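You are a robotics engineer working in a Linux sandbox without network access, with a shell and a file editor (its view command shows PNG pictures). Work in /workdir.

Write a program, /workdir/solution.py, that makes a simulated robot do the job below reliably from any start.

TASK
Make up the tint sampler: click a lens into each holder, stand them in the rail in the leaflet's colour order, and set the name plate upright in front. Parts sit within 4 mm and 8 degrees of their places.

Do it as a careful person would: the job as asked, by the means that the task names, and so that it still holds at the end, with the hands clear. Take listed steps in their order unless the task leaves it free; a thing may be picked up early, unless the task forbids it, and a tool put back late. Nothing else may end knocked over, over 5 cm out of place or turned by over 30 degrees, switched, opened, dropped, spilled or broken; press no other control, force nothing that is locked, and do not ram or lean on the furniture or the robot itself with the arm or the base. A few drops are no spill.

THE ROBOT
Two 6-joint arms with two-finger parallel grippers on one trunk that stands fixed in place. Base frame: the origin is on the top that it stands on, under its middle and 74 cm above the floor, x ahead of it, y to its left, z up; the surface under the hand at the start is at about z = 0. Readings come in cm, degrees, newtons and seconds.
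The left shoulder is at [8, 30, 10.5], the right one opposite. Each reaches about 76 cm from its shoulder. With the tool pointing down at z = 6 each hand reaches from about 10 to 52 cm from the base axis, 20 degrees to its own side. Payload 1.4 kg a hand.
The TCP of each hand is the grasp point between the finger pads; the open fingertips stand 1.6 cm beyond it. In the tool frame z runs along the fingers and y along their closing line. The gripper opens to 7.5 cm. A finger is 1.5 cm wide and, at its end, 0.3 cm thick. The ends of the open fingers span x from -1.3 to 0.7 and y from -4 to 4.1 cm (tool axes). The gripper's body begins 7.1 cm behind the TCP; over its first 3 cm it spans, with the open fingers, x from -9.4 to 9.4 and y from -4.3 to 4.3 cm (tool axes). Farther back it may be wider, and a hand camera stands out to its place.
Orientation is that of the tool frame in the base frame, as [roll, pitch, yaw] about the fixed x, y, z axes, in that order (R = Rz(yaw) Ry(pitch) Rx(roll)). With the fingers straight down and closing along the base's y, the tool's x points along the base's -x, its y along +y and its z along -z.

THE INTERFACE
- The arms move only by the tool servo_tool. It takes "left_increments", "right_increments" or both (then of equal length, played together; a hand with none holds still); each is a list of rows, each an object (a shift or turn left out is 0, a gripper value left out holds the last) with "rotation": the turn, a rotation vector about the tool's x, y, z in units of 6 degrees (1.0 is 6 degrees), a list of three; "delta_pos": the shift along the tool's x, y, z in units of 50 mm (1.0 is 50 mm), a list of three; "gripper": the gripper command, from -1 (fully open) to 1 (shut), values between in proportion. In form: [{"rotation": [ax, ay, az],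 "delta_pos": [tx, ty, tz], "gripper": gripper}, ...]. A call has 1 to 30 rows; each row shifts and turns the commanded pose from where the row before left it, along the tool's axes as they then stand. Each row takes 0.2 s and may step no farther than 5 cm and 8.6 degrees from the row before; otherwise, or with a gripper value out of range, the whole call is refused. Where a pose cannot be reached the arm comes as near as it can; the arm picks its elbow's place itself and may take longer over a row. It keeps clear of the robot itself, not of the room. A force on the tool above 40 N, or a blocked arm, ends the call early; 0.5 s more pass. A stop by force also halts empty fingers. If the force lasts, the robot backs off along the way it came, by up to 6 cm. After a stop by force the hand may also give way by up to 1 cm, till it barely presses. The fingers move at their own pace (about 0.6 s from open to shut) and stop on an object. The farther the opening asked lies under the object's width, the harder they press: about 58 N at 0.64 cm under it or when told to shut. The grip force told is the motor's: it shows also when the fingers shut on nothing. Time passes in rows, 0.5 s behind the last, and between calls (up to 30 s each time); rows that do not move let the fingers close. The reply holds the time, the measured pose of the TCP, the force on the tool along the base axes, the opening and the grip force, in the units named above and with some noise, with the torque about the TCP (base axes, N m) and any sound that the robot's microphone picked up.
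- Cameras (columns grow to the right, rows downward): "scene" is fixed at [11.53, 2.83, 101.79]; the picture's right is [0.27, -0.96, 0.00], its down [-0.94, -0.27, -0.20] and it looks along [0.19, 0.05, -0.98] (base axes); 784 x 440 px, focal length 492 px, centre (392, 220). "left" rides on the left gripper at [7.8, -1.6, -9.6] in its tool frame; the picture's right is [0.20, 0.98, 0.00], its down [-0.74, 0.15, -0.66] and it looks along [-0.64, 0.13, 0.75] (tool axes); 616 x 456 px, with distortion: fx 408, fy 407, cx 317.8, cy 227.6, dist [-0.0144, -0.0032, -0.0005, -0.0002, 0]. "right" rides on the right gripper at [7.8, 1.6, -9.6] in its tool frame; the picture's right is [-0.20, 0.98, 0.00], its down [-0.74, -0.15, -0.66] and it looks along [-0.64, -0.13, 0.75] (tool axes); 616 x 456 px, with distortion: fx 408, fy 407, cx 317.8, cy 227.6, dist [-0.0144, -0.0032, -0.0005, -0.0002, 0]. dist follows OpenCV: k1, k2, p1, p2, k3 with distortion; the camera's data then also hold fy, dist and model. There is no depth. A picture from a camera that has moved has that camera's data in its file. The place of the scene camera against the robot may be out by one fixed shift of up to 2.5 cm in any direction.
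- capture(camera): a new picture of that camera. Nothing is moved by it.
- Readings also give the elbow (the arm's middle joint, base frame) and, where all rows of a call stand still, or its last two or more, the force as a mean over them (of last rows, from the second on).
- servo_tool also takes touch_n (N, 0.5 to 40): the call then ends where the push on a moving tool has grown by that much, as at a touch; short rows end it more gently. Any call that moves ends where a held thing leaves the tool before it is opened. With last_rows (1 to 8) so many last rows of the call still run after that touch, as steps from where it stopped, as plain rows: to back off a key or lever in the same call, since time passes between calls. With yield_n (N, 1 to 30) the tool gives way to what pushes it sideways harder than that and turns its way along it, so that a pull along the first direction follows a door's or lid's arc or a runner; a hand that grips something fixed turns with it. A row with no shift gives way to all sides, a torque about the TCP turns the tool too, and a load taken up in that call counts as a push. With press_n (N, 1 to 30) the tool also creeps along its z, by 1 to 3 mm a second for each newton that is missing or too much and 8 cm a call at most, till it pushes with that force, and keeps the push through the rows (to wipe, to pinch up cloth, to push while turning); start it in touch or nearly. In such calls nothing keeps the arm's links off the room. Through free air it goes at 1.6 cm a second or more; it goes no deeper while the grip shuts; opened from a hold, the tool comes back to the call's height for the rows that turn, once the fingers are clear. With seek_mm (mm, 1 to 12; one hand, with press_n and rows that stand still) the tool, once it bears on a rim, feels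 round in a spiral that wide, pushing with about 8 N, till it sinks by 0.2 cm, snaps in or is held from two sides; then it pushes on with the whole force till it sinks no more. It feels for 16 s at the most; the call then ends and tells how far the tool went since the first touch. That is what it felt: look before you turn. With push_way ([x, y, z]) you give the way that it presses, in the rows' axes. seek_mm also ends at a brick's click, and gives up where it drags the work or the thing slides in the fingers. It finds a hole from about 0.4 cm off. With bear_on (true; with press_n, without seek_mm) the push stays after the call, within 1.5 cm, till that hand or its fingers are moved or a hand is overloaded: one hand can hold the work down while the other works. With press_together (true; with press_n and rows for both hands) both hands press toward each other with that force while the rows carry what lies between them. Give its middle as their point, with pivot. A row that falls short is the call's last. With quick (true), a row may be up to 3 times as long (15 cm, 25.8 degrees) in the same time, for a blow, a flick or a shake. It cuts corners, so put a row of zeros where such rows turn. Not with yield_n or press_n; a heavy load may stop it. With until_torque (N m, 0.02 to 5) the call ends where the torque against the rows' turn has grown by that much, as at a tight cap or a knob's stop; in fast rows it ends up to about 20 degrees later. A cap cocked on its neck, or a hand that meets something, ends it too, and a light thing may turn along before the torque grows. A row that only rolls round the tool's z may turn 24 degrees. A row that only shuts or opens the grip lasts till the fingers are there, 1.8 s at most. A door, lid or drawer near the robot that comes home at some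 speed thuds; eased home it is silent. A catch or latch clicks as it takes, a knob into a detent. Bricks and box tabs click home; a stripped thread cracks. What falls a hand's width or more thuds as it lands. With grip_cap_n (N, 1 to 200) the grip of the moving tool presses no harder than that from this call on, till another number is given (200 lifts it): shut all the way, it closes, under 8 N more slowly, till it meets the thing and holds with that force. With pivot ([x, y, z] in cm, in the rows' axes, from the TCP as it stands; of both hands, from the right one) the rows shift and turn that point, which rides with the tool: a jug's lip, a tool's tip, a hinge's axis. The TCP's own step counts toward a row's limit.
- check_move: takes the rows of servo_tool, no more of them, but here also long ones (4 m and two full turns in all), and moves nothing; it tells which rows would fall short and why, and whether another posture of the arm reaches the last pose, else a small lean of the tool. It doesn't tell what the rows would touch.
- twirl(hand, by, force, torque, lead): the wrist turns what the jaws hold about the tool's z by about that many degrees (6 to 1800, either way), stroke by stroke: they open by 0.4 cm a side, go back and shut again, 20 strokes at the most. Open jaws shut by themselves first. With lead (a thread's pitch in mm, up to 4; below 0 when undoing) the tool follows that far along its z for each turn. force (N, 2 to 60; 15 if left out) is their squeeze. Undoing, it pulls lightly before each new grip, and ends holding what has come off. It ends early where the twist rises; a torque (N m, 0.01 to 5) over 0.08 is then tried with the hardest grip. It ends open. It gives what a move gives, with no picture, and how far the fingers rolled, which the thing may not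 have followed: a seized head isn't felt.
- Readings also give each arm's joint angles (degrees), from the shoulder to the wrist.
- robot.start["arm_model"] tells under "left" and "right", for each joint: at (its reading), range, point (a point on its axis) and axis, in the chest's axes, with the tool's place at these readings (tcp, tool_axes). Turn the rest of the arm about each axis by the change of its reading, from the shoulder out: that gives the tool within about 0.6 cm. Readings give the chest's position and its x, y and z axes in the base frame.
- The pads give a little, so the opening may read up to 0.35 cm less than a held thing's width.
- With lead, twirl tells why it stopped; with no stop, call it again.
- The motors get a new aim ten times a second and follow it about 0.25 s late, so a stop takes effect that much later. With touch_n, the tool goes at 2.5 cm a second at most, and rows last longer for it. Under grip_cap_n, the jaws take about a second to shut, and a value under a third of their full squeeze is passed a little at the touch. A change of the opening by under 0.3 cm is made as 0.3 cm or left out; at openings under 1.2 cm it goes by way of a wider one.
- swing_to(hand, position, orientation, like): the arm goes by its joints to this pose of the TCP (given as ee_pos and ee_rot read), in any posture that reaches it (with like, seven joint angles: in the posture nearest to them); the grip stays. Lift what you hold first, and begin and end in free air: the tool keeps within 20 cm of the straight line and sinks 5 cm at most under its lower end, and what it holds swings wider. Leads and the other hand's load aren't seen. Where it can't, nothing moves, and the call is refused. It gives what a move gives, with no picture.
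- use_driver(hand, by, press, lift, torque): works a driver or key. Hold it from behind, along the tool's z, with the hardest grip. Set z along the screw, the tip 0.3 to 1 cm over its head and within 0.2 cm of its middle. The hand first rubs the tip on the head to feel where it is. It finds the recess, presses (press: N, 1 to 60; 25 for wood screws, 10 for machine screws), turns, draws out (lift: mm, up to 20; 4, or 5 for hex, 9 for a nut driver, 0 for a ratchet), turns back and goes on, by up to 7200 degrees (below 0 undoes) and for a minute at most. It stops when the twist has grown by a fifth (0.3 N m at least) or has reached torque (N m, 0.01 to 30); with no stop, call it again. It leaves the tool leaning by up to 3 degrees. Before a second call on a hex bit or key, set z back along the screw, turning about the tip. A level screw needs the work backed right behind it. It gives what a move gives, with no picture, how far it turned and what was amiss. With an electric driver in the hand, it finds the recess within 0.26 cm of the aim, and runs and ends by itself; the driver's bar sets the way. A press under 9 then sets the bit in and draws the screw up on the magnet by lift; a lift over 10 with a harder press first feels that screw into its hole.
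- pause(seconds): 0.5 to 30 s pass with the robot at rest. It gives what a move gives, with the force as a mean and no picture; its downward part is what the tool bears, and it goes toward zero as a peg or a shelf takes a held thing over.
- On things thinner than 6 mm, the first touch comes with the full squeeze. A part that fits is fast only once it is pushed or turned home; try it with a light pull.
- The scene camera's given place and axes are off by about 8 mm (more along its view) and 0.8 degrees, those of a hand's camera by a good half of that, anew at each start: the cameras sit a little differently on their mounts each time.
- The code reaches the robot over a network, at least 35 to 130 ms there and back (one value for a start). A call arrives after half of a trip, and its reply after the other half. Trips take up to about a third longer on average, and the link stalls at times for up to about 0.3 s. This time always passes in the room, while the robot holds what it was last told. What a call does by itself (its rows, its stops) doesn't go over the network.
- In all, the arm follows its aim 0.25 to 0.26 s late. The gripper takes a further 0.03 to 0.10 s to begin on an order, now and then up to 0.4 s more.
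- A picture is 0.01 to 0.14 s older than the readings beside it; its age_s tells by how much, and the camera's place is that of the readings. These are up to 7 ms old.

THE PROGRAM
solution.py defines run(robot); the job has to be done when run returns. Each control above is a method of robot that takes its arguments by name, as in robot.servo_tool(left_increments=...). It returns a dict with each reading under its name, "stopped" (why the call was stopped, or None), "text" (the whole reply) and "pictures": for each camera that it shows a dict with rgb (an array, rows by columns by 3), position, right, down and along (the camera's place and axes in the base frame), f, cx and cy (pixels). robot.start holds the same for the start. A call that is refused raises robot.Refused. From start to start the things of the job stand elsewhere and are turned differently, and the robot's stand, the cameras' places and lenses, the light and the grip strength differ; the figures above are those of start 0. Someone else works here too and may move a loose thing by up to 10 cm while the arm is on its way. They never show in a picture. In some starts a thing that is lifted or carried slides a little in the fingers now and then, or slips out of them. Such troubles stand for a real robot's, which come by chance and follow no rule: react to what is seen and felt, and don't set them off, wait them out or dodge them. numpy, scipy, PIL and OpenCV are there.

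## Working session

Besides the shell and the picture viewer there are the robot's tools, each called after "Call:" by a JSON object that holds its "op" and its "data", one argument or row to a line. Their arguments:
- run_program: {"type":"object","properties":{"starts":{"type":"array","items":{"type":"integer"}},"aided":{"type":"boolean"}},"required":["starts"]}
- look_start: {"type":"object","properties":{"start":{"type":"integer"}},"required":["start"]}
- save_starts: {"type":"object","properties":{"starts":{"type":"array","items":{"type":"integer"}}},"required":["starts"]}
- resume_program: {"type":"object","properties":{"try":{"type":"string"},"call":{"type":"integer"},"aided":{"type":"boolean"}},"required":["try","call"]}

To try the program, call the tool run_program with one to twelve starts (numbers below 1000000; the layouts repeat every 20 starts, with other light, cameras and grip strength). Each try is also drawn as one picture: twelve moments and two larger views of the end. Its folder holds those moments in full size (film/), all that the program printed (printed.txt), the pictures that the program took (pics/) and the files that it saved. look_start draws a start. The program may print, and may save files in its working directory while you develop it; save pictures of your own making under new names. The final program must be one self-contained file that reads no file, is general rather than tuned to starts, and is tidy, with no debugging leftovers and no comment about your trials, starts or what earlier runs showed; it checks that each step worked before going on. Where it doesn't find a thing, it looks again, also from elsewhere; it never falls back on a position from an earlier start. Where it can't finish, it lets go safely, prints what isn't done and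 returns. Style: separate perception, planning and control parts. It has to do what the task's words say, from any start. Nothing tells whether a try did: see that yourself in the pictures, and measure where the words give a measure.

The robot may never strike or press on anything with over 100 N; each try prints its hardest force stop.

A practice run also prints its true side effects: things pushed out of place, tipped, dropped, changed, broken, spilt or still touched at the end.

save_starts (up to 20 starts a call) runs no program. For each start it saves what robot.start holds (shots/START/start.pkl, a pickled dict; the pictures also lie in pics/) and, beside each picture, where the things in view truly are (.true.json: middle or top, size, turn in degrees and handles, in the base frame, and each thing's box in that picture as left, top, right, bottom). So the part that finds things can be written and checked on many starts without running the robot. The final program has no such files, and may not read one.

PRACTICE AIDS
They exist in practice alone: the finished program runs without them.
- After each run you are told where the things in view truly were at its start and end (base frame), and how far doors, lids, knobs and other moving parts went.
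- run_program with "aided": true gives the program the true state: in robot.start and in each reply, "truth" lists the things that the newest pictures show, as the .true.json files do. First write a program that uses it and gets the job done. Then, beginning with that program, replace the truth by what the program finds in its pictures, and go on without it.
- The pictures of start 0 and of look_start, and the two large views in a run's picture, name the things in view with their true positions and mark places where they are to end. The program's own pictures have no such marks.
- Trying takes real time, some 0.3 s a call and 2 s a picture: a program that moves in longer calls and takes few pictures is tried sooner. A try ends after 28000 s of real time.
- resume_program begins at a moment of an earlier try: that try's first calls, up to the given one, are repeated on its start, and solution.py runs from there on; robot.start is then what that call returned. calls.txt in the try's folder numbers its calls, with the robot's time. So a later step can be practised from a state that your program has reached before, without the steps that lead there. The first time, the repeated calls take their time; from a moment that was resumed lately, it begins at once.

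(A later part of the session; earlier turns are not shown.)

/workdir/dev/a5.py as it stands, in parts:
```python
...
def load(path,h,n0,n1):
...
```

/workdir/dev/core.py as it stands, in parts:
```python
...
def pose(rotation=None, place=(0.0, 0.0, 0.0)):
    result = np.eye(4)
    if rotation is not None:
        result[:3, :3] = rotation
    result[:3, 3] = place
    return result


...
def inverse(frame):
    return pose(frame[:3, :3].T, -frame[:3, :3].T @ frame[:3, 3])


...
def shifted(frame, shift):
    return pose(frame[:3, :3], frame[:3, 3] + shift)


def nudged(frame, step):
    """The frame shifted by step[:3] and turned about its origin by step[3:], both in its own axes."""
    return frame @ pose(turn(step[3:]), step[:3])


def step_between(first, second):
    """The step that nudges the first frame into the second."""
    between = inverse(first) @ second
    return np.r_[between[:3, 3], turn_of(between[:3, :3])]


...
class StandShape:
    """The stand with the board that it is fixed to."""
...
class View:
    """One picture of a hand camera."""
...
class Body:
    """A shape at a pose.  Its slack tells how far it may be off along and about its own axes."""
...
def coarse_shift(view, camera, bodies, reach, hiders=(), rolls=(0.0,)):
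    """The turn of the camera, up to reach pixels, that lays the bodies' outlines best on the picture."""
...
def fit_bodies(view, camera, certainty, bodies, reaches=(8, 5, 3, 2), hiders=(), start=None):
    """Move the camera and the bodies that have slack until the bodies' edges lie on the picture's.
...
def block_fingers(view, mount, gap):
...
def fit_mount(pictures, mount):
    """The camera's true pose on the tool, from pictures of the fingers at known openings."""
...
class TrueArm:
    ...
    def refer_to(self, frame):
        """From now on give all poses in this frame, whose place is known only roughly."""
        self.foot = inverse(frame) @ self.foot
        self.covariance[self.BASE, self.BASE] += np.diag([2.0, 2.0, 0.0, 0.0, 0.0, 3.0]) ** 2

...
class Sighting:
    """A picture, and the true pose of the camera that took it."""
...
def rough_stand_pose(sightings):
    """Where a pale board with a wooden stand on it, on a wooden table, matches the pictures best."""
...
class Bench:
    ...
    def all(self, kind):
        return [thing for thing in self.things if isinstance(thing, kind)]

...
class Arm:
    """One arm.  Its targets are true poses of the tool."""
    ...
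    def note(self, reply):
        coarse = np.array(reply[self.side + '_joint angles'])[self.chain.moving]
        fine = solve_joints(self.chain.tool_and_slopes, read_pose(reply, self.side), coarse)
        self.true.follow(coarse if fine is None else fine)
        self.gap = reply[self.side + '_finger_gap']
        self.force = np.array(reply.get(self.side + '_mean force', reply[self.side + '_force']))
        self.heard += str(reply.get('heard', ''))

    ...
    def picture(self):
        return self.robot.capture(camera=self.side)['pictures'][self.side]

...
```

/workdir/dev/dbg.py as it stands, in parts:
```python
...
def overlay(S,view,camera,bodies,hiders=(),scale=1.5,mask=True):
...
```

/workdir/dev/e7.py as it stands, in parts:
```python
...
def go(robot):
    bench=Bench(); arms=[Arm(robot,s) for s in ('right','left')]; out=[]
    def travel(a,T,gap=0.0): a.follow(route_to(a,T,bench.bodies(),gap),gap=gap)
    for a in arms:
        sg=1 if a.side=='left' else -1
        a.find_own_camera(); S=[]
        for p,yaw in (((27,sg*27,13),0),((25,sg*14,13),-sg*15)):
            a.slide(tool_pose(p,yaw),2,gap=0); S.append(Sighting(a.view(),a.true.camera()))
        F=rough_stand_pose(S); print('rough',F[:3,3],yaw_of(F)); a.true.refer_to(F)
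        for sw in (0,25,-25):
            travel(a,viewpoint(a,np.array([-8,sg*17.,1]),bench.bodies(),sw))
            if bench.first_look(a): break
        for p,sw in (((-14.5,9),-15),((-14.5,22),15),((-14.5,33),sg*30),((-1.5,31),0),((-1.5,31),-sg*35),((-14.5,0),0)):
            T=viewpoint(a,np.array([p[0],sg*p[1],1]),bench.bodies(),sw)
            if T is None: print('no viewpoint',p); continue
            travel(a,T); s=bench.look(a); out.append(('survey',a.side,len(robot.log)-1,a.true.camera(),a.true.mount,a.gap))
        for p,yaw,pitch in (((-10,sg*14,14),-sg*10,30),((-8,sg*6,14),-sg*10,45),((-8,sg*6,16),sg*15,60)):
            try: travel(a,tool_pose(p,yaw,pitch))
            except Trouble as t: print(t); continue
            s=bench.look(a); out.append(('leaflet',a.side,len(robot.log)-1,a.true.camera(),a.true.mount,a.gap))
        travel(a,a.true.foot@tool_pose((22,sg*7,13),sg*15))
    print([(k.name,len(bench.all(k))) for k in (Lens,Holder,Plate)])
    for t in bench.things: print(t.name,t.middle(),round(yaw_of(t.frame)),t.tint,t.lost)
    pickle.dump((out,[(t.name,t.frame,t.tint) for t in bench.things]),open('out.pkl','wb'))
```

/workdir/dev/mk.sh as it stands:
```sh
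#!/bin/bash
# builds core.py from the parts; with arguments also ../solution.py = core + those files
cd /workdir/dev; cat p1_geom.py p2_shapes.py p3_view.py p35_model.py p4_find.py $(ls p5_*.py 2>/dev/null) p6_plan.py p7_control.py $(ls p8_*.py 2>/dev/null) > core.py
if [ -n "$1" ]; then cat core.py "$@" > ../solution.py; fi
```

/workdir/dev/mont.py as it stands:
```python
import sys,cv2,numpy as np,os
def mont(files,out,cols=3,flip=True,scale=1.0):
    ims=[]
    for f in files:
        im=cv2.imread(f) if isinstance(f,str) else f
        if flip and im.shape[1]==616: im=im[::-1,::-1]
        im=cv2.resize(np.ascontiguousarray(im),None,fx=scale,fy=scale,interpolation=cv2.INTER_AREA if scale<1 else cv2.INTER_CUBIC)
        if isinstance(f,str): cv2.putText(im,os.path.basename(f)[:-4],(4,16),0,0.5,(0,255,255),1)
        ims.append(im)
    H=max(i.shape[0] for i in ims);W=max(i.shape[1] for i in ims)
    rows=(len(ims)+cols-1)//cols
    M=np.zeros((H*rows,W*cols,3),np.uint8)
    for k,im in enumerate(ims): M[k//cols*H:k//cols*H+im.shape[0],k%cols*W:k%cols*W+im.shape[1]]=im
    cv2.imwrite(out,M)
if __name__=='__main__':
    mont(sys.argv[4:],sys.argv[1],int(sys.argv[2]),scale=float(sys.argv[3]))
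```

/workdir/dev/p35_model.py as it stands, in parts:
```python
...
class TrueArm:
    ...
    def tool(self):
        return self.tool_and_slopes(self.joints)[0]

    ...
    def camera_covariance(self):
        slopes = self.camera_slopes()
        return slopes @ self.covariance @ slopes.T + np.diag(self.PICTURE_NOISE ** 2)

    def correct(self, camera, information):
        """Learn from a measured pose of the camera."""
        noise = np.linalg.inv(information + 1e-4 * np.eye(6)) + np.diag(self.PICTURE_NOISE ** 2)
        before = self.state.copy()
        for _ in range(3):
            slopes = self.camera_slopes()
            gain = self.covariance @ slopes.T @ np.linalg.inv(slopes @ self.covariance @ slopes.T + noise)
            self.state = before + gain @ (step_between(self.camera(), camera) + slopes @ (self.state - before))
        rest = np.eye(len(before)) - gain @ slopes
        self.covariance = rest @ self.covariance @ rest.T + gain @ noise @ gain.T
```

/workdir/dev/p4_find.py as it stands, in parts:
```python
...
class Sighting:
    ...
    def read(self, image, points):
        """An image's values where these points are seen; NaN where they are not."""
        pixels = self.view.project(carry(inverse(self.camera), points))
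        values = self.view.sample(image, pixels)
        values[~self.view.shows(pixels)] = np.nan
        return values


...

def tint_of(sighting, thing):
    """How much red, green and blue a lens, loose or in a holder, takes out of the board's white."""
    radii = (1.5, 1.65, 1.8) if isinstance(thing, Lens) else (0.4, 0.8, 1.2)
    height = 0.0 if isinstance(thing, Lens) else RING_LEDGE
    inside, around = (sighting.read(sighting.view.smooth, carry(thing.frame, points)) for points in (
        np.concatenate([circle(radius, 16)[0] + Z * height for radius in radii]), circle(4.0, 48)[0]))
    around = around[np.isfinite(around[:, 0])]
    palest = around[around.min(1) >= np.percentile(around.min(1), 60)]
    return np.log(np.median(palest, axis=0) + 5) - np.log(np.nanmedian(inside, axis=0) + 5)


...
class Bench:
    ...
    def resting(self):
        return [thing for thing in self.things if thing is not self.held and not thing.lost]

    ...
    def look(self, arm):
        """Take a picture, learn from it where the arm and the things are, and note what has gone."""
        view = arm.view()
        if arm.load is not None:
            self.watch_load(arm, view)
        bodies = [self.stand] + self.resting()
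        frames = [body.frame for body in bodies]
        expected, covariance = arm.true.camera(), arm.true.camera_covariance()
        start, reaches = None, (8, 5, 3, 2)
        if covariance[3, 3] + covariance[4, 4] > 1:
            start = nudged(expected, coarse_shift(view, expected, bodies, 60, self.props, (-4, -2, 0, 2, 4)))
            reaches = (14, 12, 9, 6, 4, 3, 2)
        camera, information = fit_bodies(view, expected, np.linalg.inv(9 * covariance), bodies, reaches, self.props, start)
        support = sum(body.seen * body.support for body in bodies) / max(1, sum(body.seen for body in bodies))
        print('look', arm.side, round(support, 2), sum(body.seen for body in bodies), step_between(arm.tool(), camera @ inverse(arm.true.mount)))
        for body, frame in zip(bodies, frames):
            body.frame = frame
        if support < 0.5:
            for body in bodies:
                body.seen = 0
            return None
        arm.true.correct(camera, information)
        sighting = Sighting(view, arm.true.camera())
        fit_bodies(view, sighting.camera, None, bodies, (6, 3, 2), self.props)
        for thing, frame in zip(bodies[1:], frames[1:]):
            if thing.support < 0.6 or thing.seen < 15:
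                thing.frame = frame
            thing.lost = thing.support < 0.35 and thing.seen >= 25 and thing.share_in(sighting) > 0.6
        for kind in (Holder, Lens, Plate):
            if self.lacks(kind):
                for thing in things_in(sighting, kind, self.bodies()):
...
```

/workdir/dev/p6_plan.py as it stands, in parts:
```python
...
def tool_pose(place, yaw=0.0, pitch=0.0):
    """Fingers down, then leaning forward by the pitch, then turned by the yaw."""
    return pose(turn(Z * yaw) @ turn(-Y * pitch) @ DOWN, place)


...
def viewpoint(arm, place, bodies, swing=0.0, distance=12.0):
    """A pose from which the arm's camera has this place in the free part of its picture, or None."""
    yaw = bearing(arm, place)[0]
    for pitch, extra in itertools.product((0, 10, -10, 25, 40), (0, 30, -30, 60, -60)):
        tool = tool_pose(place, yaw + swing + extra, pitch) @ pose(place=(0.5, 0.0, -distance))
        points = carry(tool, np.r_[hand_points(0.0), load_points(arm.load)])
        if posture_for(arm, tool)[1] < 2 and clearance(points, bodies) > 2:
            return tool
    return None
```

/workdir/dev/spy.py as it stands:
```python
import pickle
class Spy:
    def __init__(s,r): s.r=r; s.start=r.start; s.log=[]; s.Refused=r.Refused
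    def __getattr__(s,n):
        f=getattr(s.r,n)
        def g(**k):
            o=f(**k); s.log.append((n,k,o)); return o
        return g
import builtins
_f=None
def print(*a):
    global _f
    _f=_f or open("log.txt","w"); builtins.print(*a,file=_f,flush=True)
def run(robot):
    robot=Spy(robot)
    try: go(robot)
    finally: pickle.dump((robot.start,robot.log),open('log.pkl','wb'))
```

View /workdir/dev/m1.png

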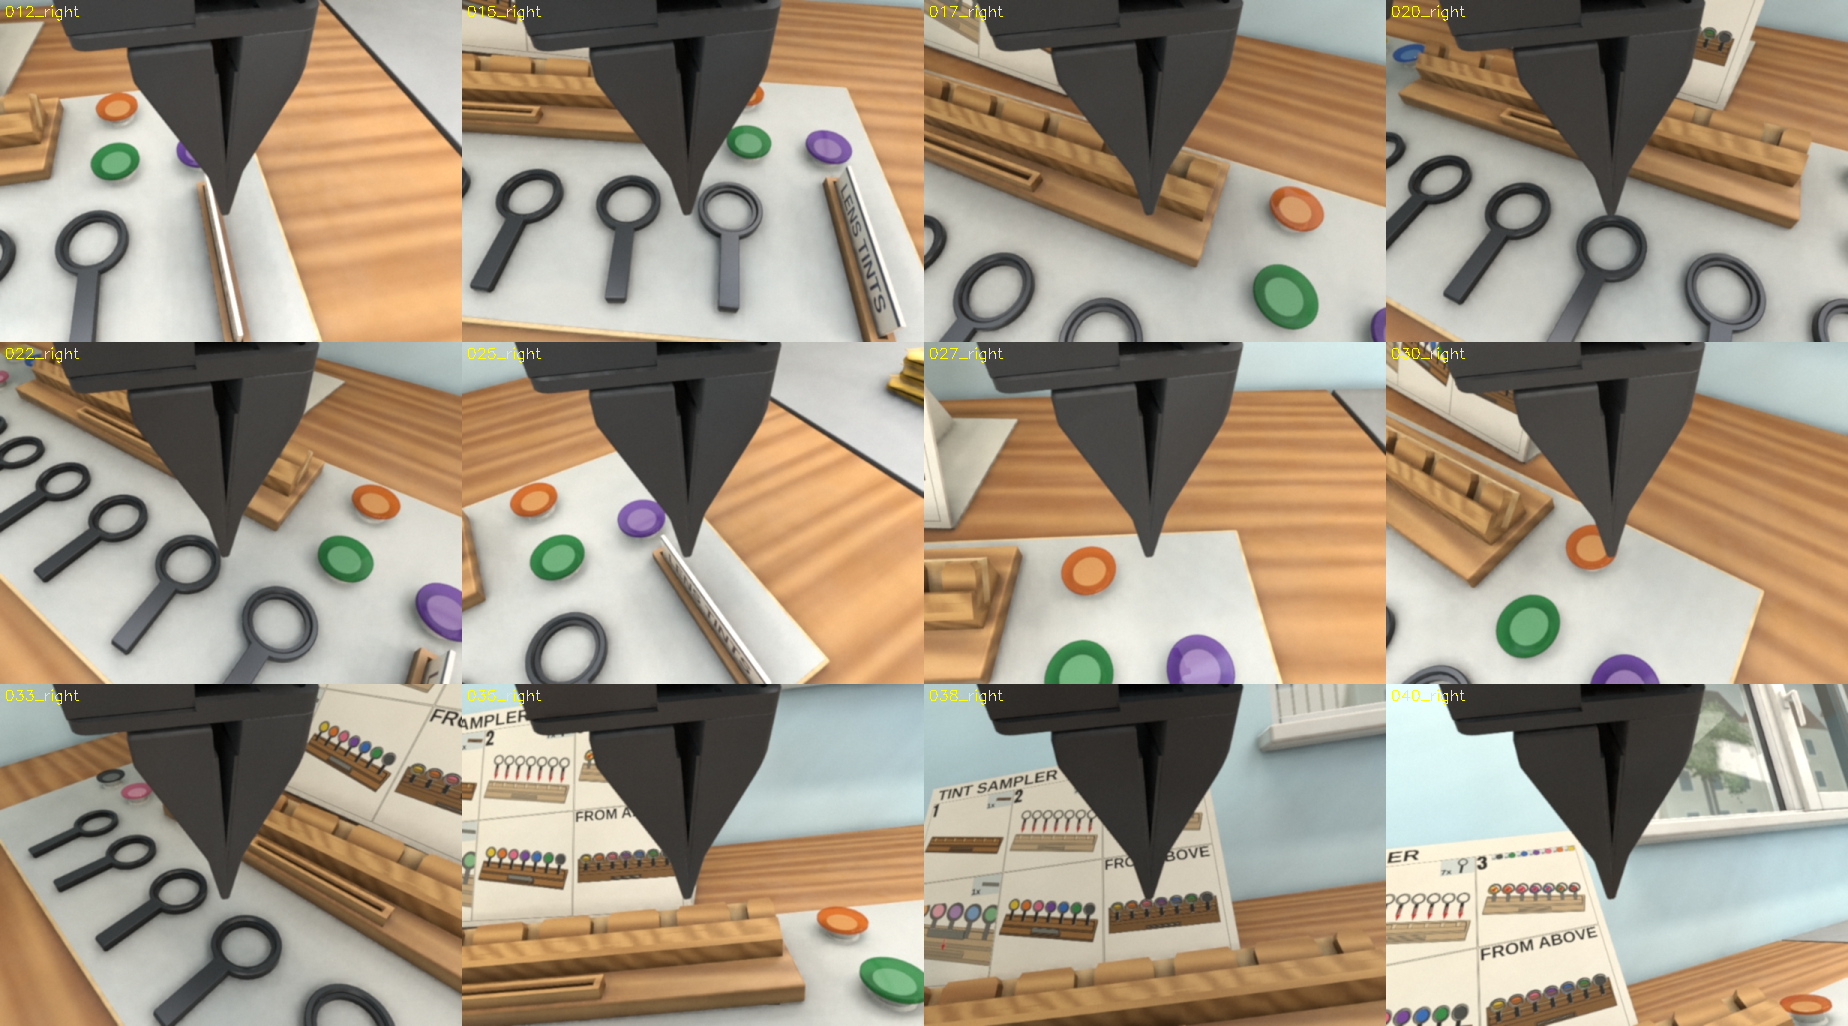

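```bash
cd /workdir/dev && cat > rp2.py <<'E'
"""replays a logged run through a program: Fake robot returns the logged replies in order (only valid while the calls match in kind)"""
import pickle
class Replay:
    class Refused(Exception): pass
    def __init__(s,path): s.start,s.all=pickle.load(open(path+'/log.pkl','rb')); s.log=[]
    def __getattr__(s,n):
        def g(**k):
            if len(s.log)>=len(s.all): raise EOFError
            e=s.all[len(s.log)]
            assert e[0]==n,(len(s.log),e[0],n)
            s.log.append(e); return e[2]
        return g
E
cat > t4.py <<'E'
import core as S
from core import *
import pickle,dbg,sys,time
from mont import mont
np.set_printoptions(precision=2,suppress=True,linewidth=200)
st,log=pickle.load(open('../runs/013_start100/log.pkl','rb'))
class R: start=st
a=Arm(R,'left'); pics=[]; Sg=[]; stand=Body(StandShape(),np.eye(4)); ims=[]
for i,(n,k,r) in enumerate(log):
    if n=='servo_tool': a.note(r)
    if n=='capture' and k['camera']=='left':
        p=r['pictures']['left']
        if len(pics)<3:
            pics.append((p,a.gap))
            if len(pics)==3: a.true.mount=fit_mount(pics,a.true.mount)
            continue
        v=View(p); block_fingers(v,a.true.mount,a.gap)
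        if len(Sg)<2:
            Sg.append(Sighting(v,a.true.camera()))
            if len(Sg)==2: a.true.refer_to(rough_stand_pose(Sg))
            continue
        camera=a.true.camera(); certainty = np.diag(np.array([2.0, 2.0, 1.5, 4.0, 4.0, 4.0]) ** -2.0)
        ims.append(dbg.overlay(S,v,camera,[stand],scale=1))
        for shift in (np.zeros(3), X, -X, Y, -Y):
            start = shifted(camera, 1.5 * shift)
            start = nudged(start, coarse_shift(v, start, [stand], 60, rolls=(-4, -2, 0, 2, 4)))
            f, information = fit_bodies(v, camera, certainty, [stand], (20, 14, 12, 9, 6, 4, 3, 2), start=start)
            print(stand.support,stand.seen,step_between(camera,start),step_between(camera,f)); ims.append(dbg.overlay(S,v,f,[stand],scale=1))
        break
mont(ims,'z.png',3,flip=False)
E
python3 t4.py
```

```text
0.9242424242424242 330 [ 0.   0.   0.  -1.2 -0.6 -4. ] [ 0.41 -0.08  0.16 -1.18 -1.2  -3.48]
0.9242424242424242 330 [-0.1   1.13  0.98  1.2  -0.6  -2.  ] [ 0.41 -0.08  0.16 -1.18 -1.2  -3.48]
0.9242424242424242 330 [ 0.1  -1.13 -0.98 -3.61 -1.81 -4.  ] [ 0.41 -0.08  0.16 -1.18 -1.2  -3.48]
0.9242424242424242 330 [ 1.5   0.07  0.08 -1.2  -2.41 -4.  ] [ 0.41 -0.08  0.16 -1.18 -1.2  -3.48]
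0.9242424242424242 330 [-1.5  -0.07 -0.08 -1.2   0.6  -4.  ] [ 0.41 -0.08  0.16 -1.18 -1.2  -3.48]
```

View /workdir/dev/z.png

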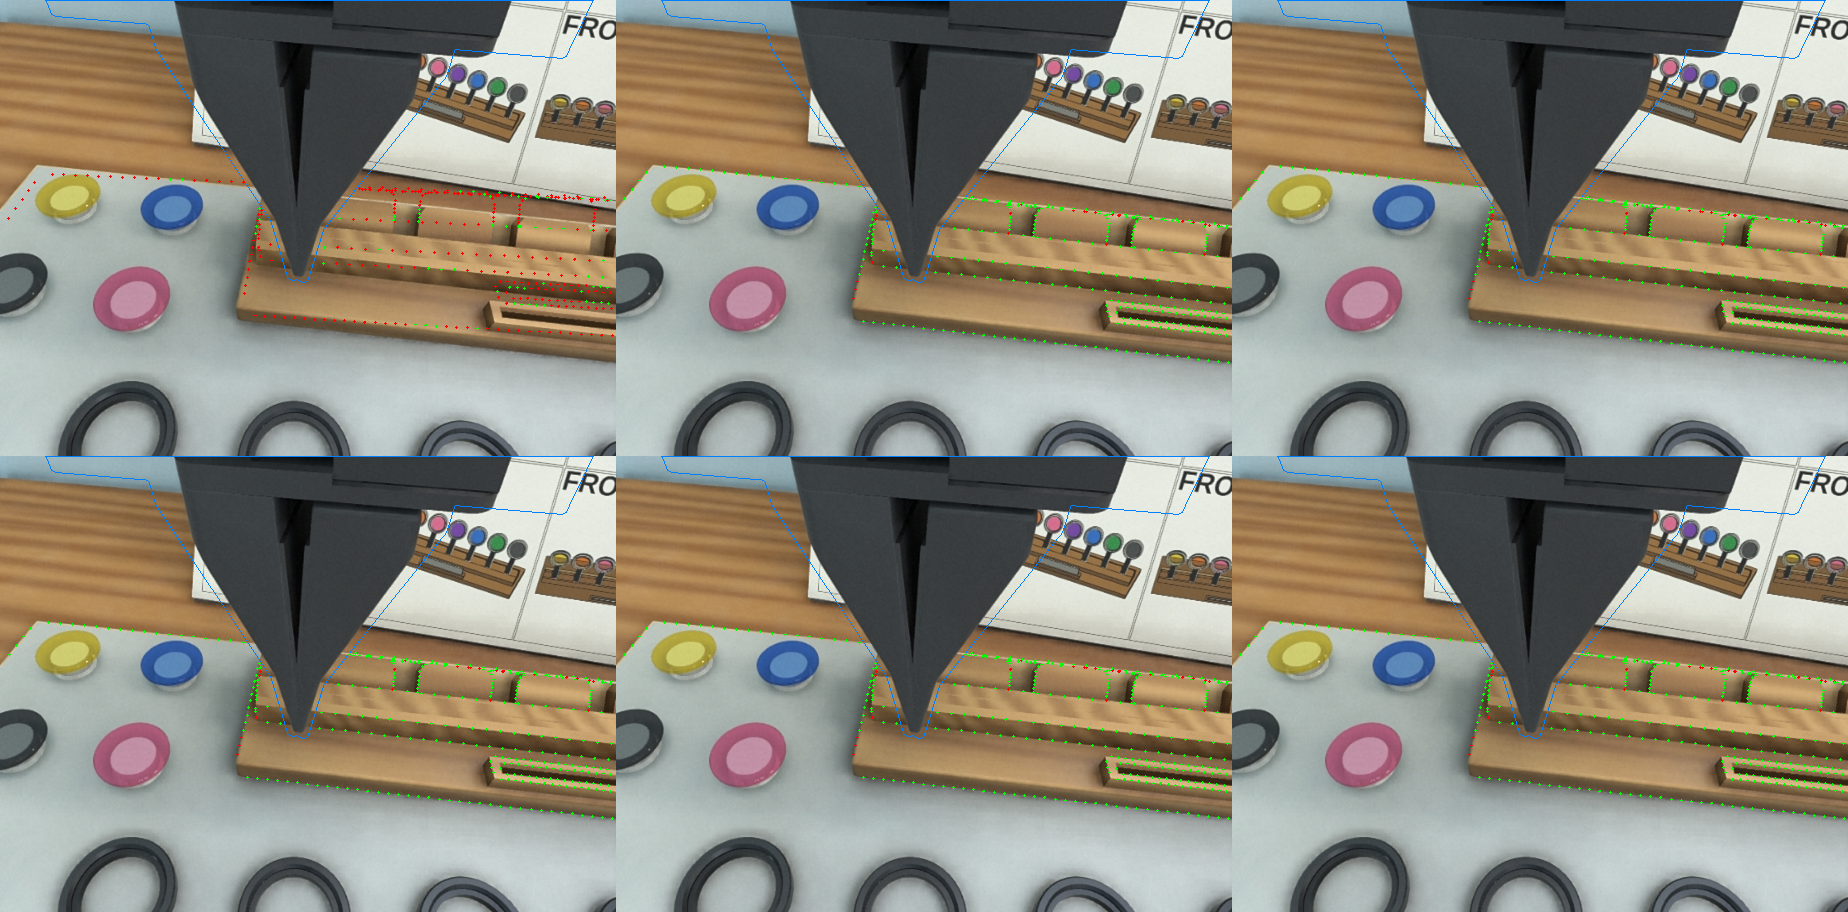

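```bash
cd /workdir/dev && python3 - <<'E'
s=open('p4_find.py').read()
a=s.index("        bodies = [self.stand] + self.resting()\n        frames"); b=s.index("        sighting = Sighting(view, arm.true.camera())")
s=s[:a]+'''        bodies = [self.stand] + self.resting()
        fit = fit_camera(view, arm.true.camera(), arm.true.camera_covariance(), bodies, self.props)
        if fit is None:
            return None
        print('look', arm.side, step_between(arm.tool(), fit[0] @ inverse(arm.true.mount)))
        arm.true.correct(*fit)
        frames = [body.frame for body in bodies]
'''+s[b:]
s=s.replace('''def tint_of(''','''def fit_camera(view, expected, covariance, bodies, hiders):
    """The camera's pose by the known bodies, and the information about it; None if they do not fit the picture."""
    fits = []
    for search, rolls, reaches in ((0, (), (8, 5, 3, 2)), (20, (-1, 0, 1), (8, 5, 3, 2)),
                                   (60, (-4, -2, 0, 2, 4), (14, 12, 9, 6, 4, 3, 2))):
        trials = [Body(body.shape, body.frame, body.slack) for body in bodies]
        start = nudged(expected, coarse_shift(view, expected, trials, search, hiders, rolls)) if search else None
        certainty = np.linalg.inv((9 + search) * covariance)
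        camera, information = fit_bodies(view, expected, certainty, trials, reaches, hiders, start)
        seen = np.array([body.seen for body in trials])
        fitting = seen * [body.support for body in trials]
        gone = np.argmax((seen - fitting) * [body.slack.any() and body.support < 0.4 for body in trials])
        kept = (np.arange(len(trials)) != gone) | (gone == 0)
        support = fitting.sum() / max(1, seen.sum())
        print('  fit', search, round(support, 2), seen.sum())
        if fitting[kept].sum() > max(12, 0.65 * seen[kept].sum()):
            fits.append((support - 0.02 * np.sqrt(search / 2), camera, information))
            if support > 0.8:
                break
    return max(fits, key=lambda fit: fit[0])[1:] if fits else None


def tint_of(''')
open('p4_find.py','w').write(s)
s=open('p35_model.py').read()
s=s.replace('''        before = self.state.copy()
        for _ in range(3):''','''        surprise = step_between(self.camera(), camera)
        self.covariance *= np.clip(surprise @ np.linalg.solve(self.camera_covariance() + noise, surprise) / 30, 1, 4)
        before = self.state.copy()
        for _ in range(3):''')
open('p35_model.py','w').write(s)
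s=open('p6_plan.py').read()
s=s.replace("pose(place=(0.5, 0.0, -distance))","pose(place=(2.2, 0.0, -distance))")
open('p6_plan.py','w').write(s)
s=open('e7.py').read()
s=s.replace("tool_pose((22,sg*7,13),sg*15)","tool_pose((22,sg*7,12),sg*15,15)").replace("(((-10,sg*14,14),-sg*10,30),((-8,sg*6,14),-sg*10,45),((-8,sg*6,16),sg*15,60))","(((-8,sg*9,13),-sg*5,35),((-6,sg*3,13),-sg*10,45))")
open('e7.py','w').write(s)
E
./mk.sh spy.py e7.py; python3 -c "import core"
```

```text
(no output)
```

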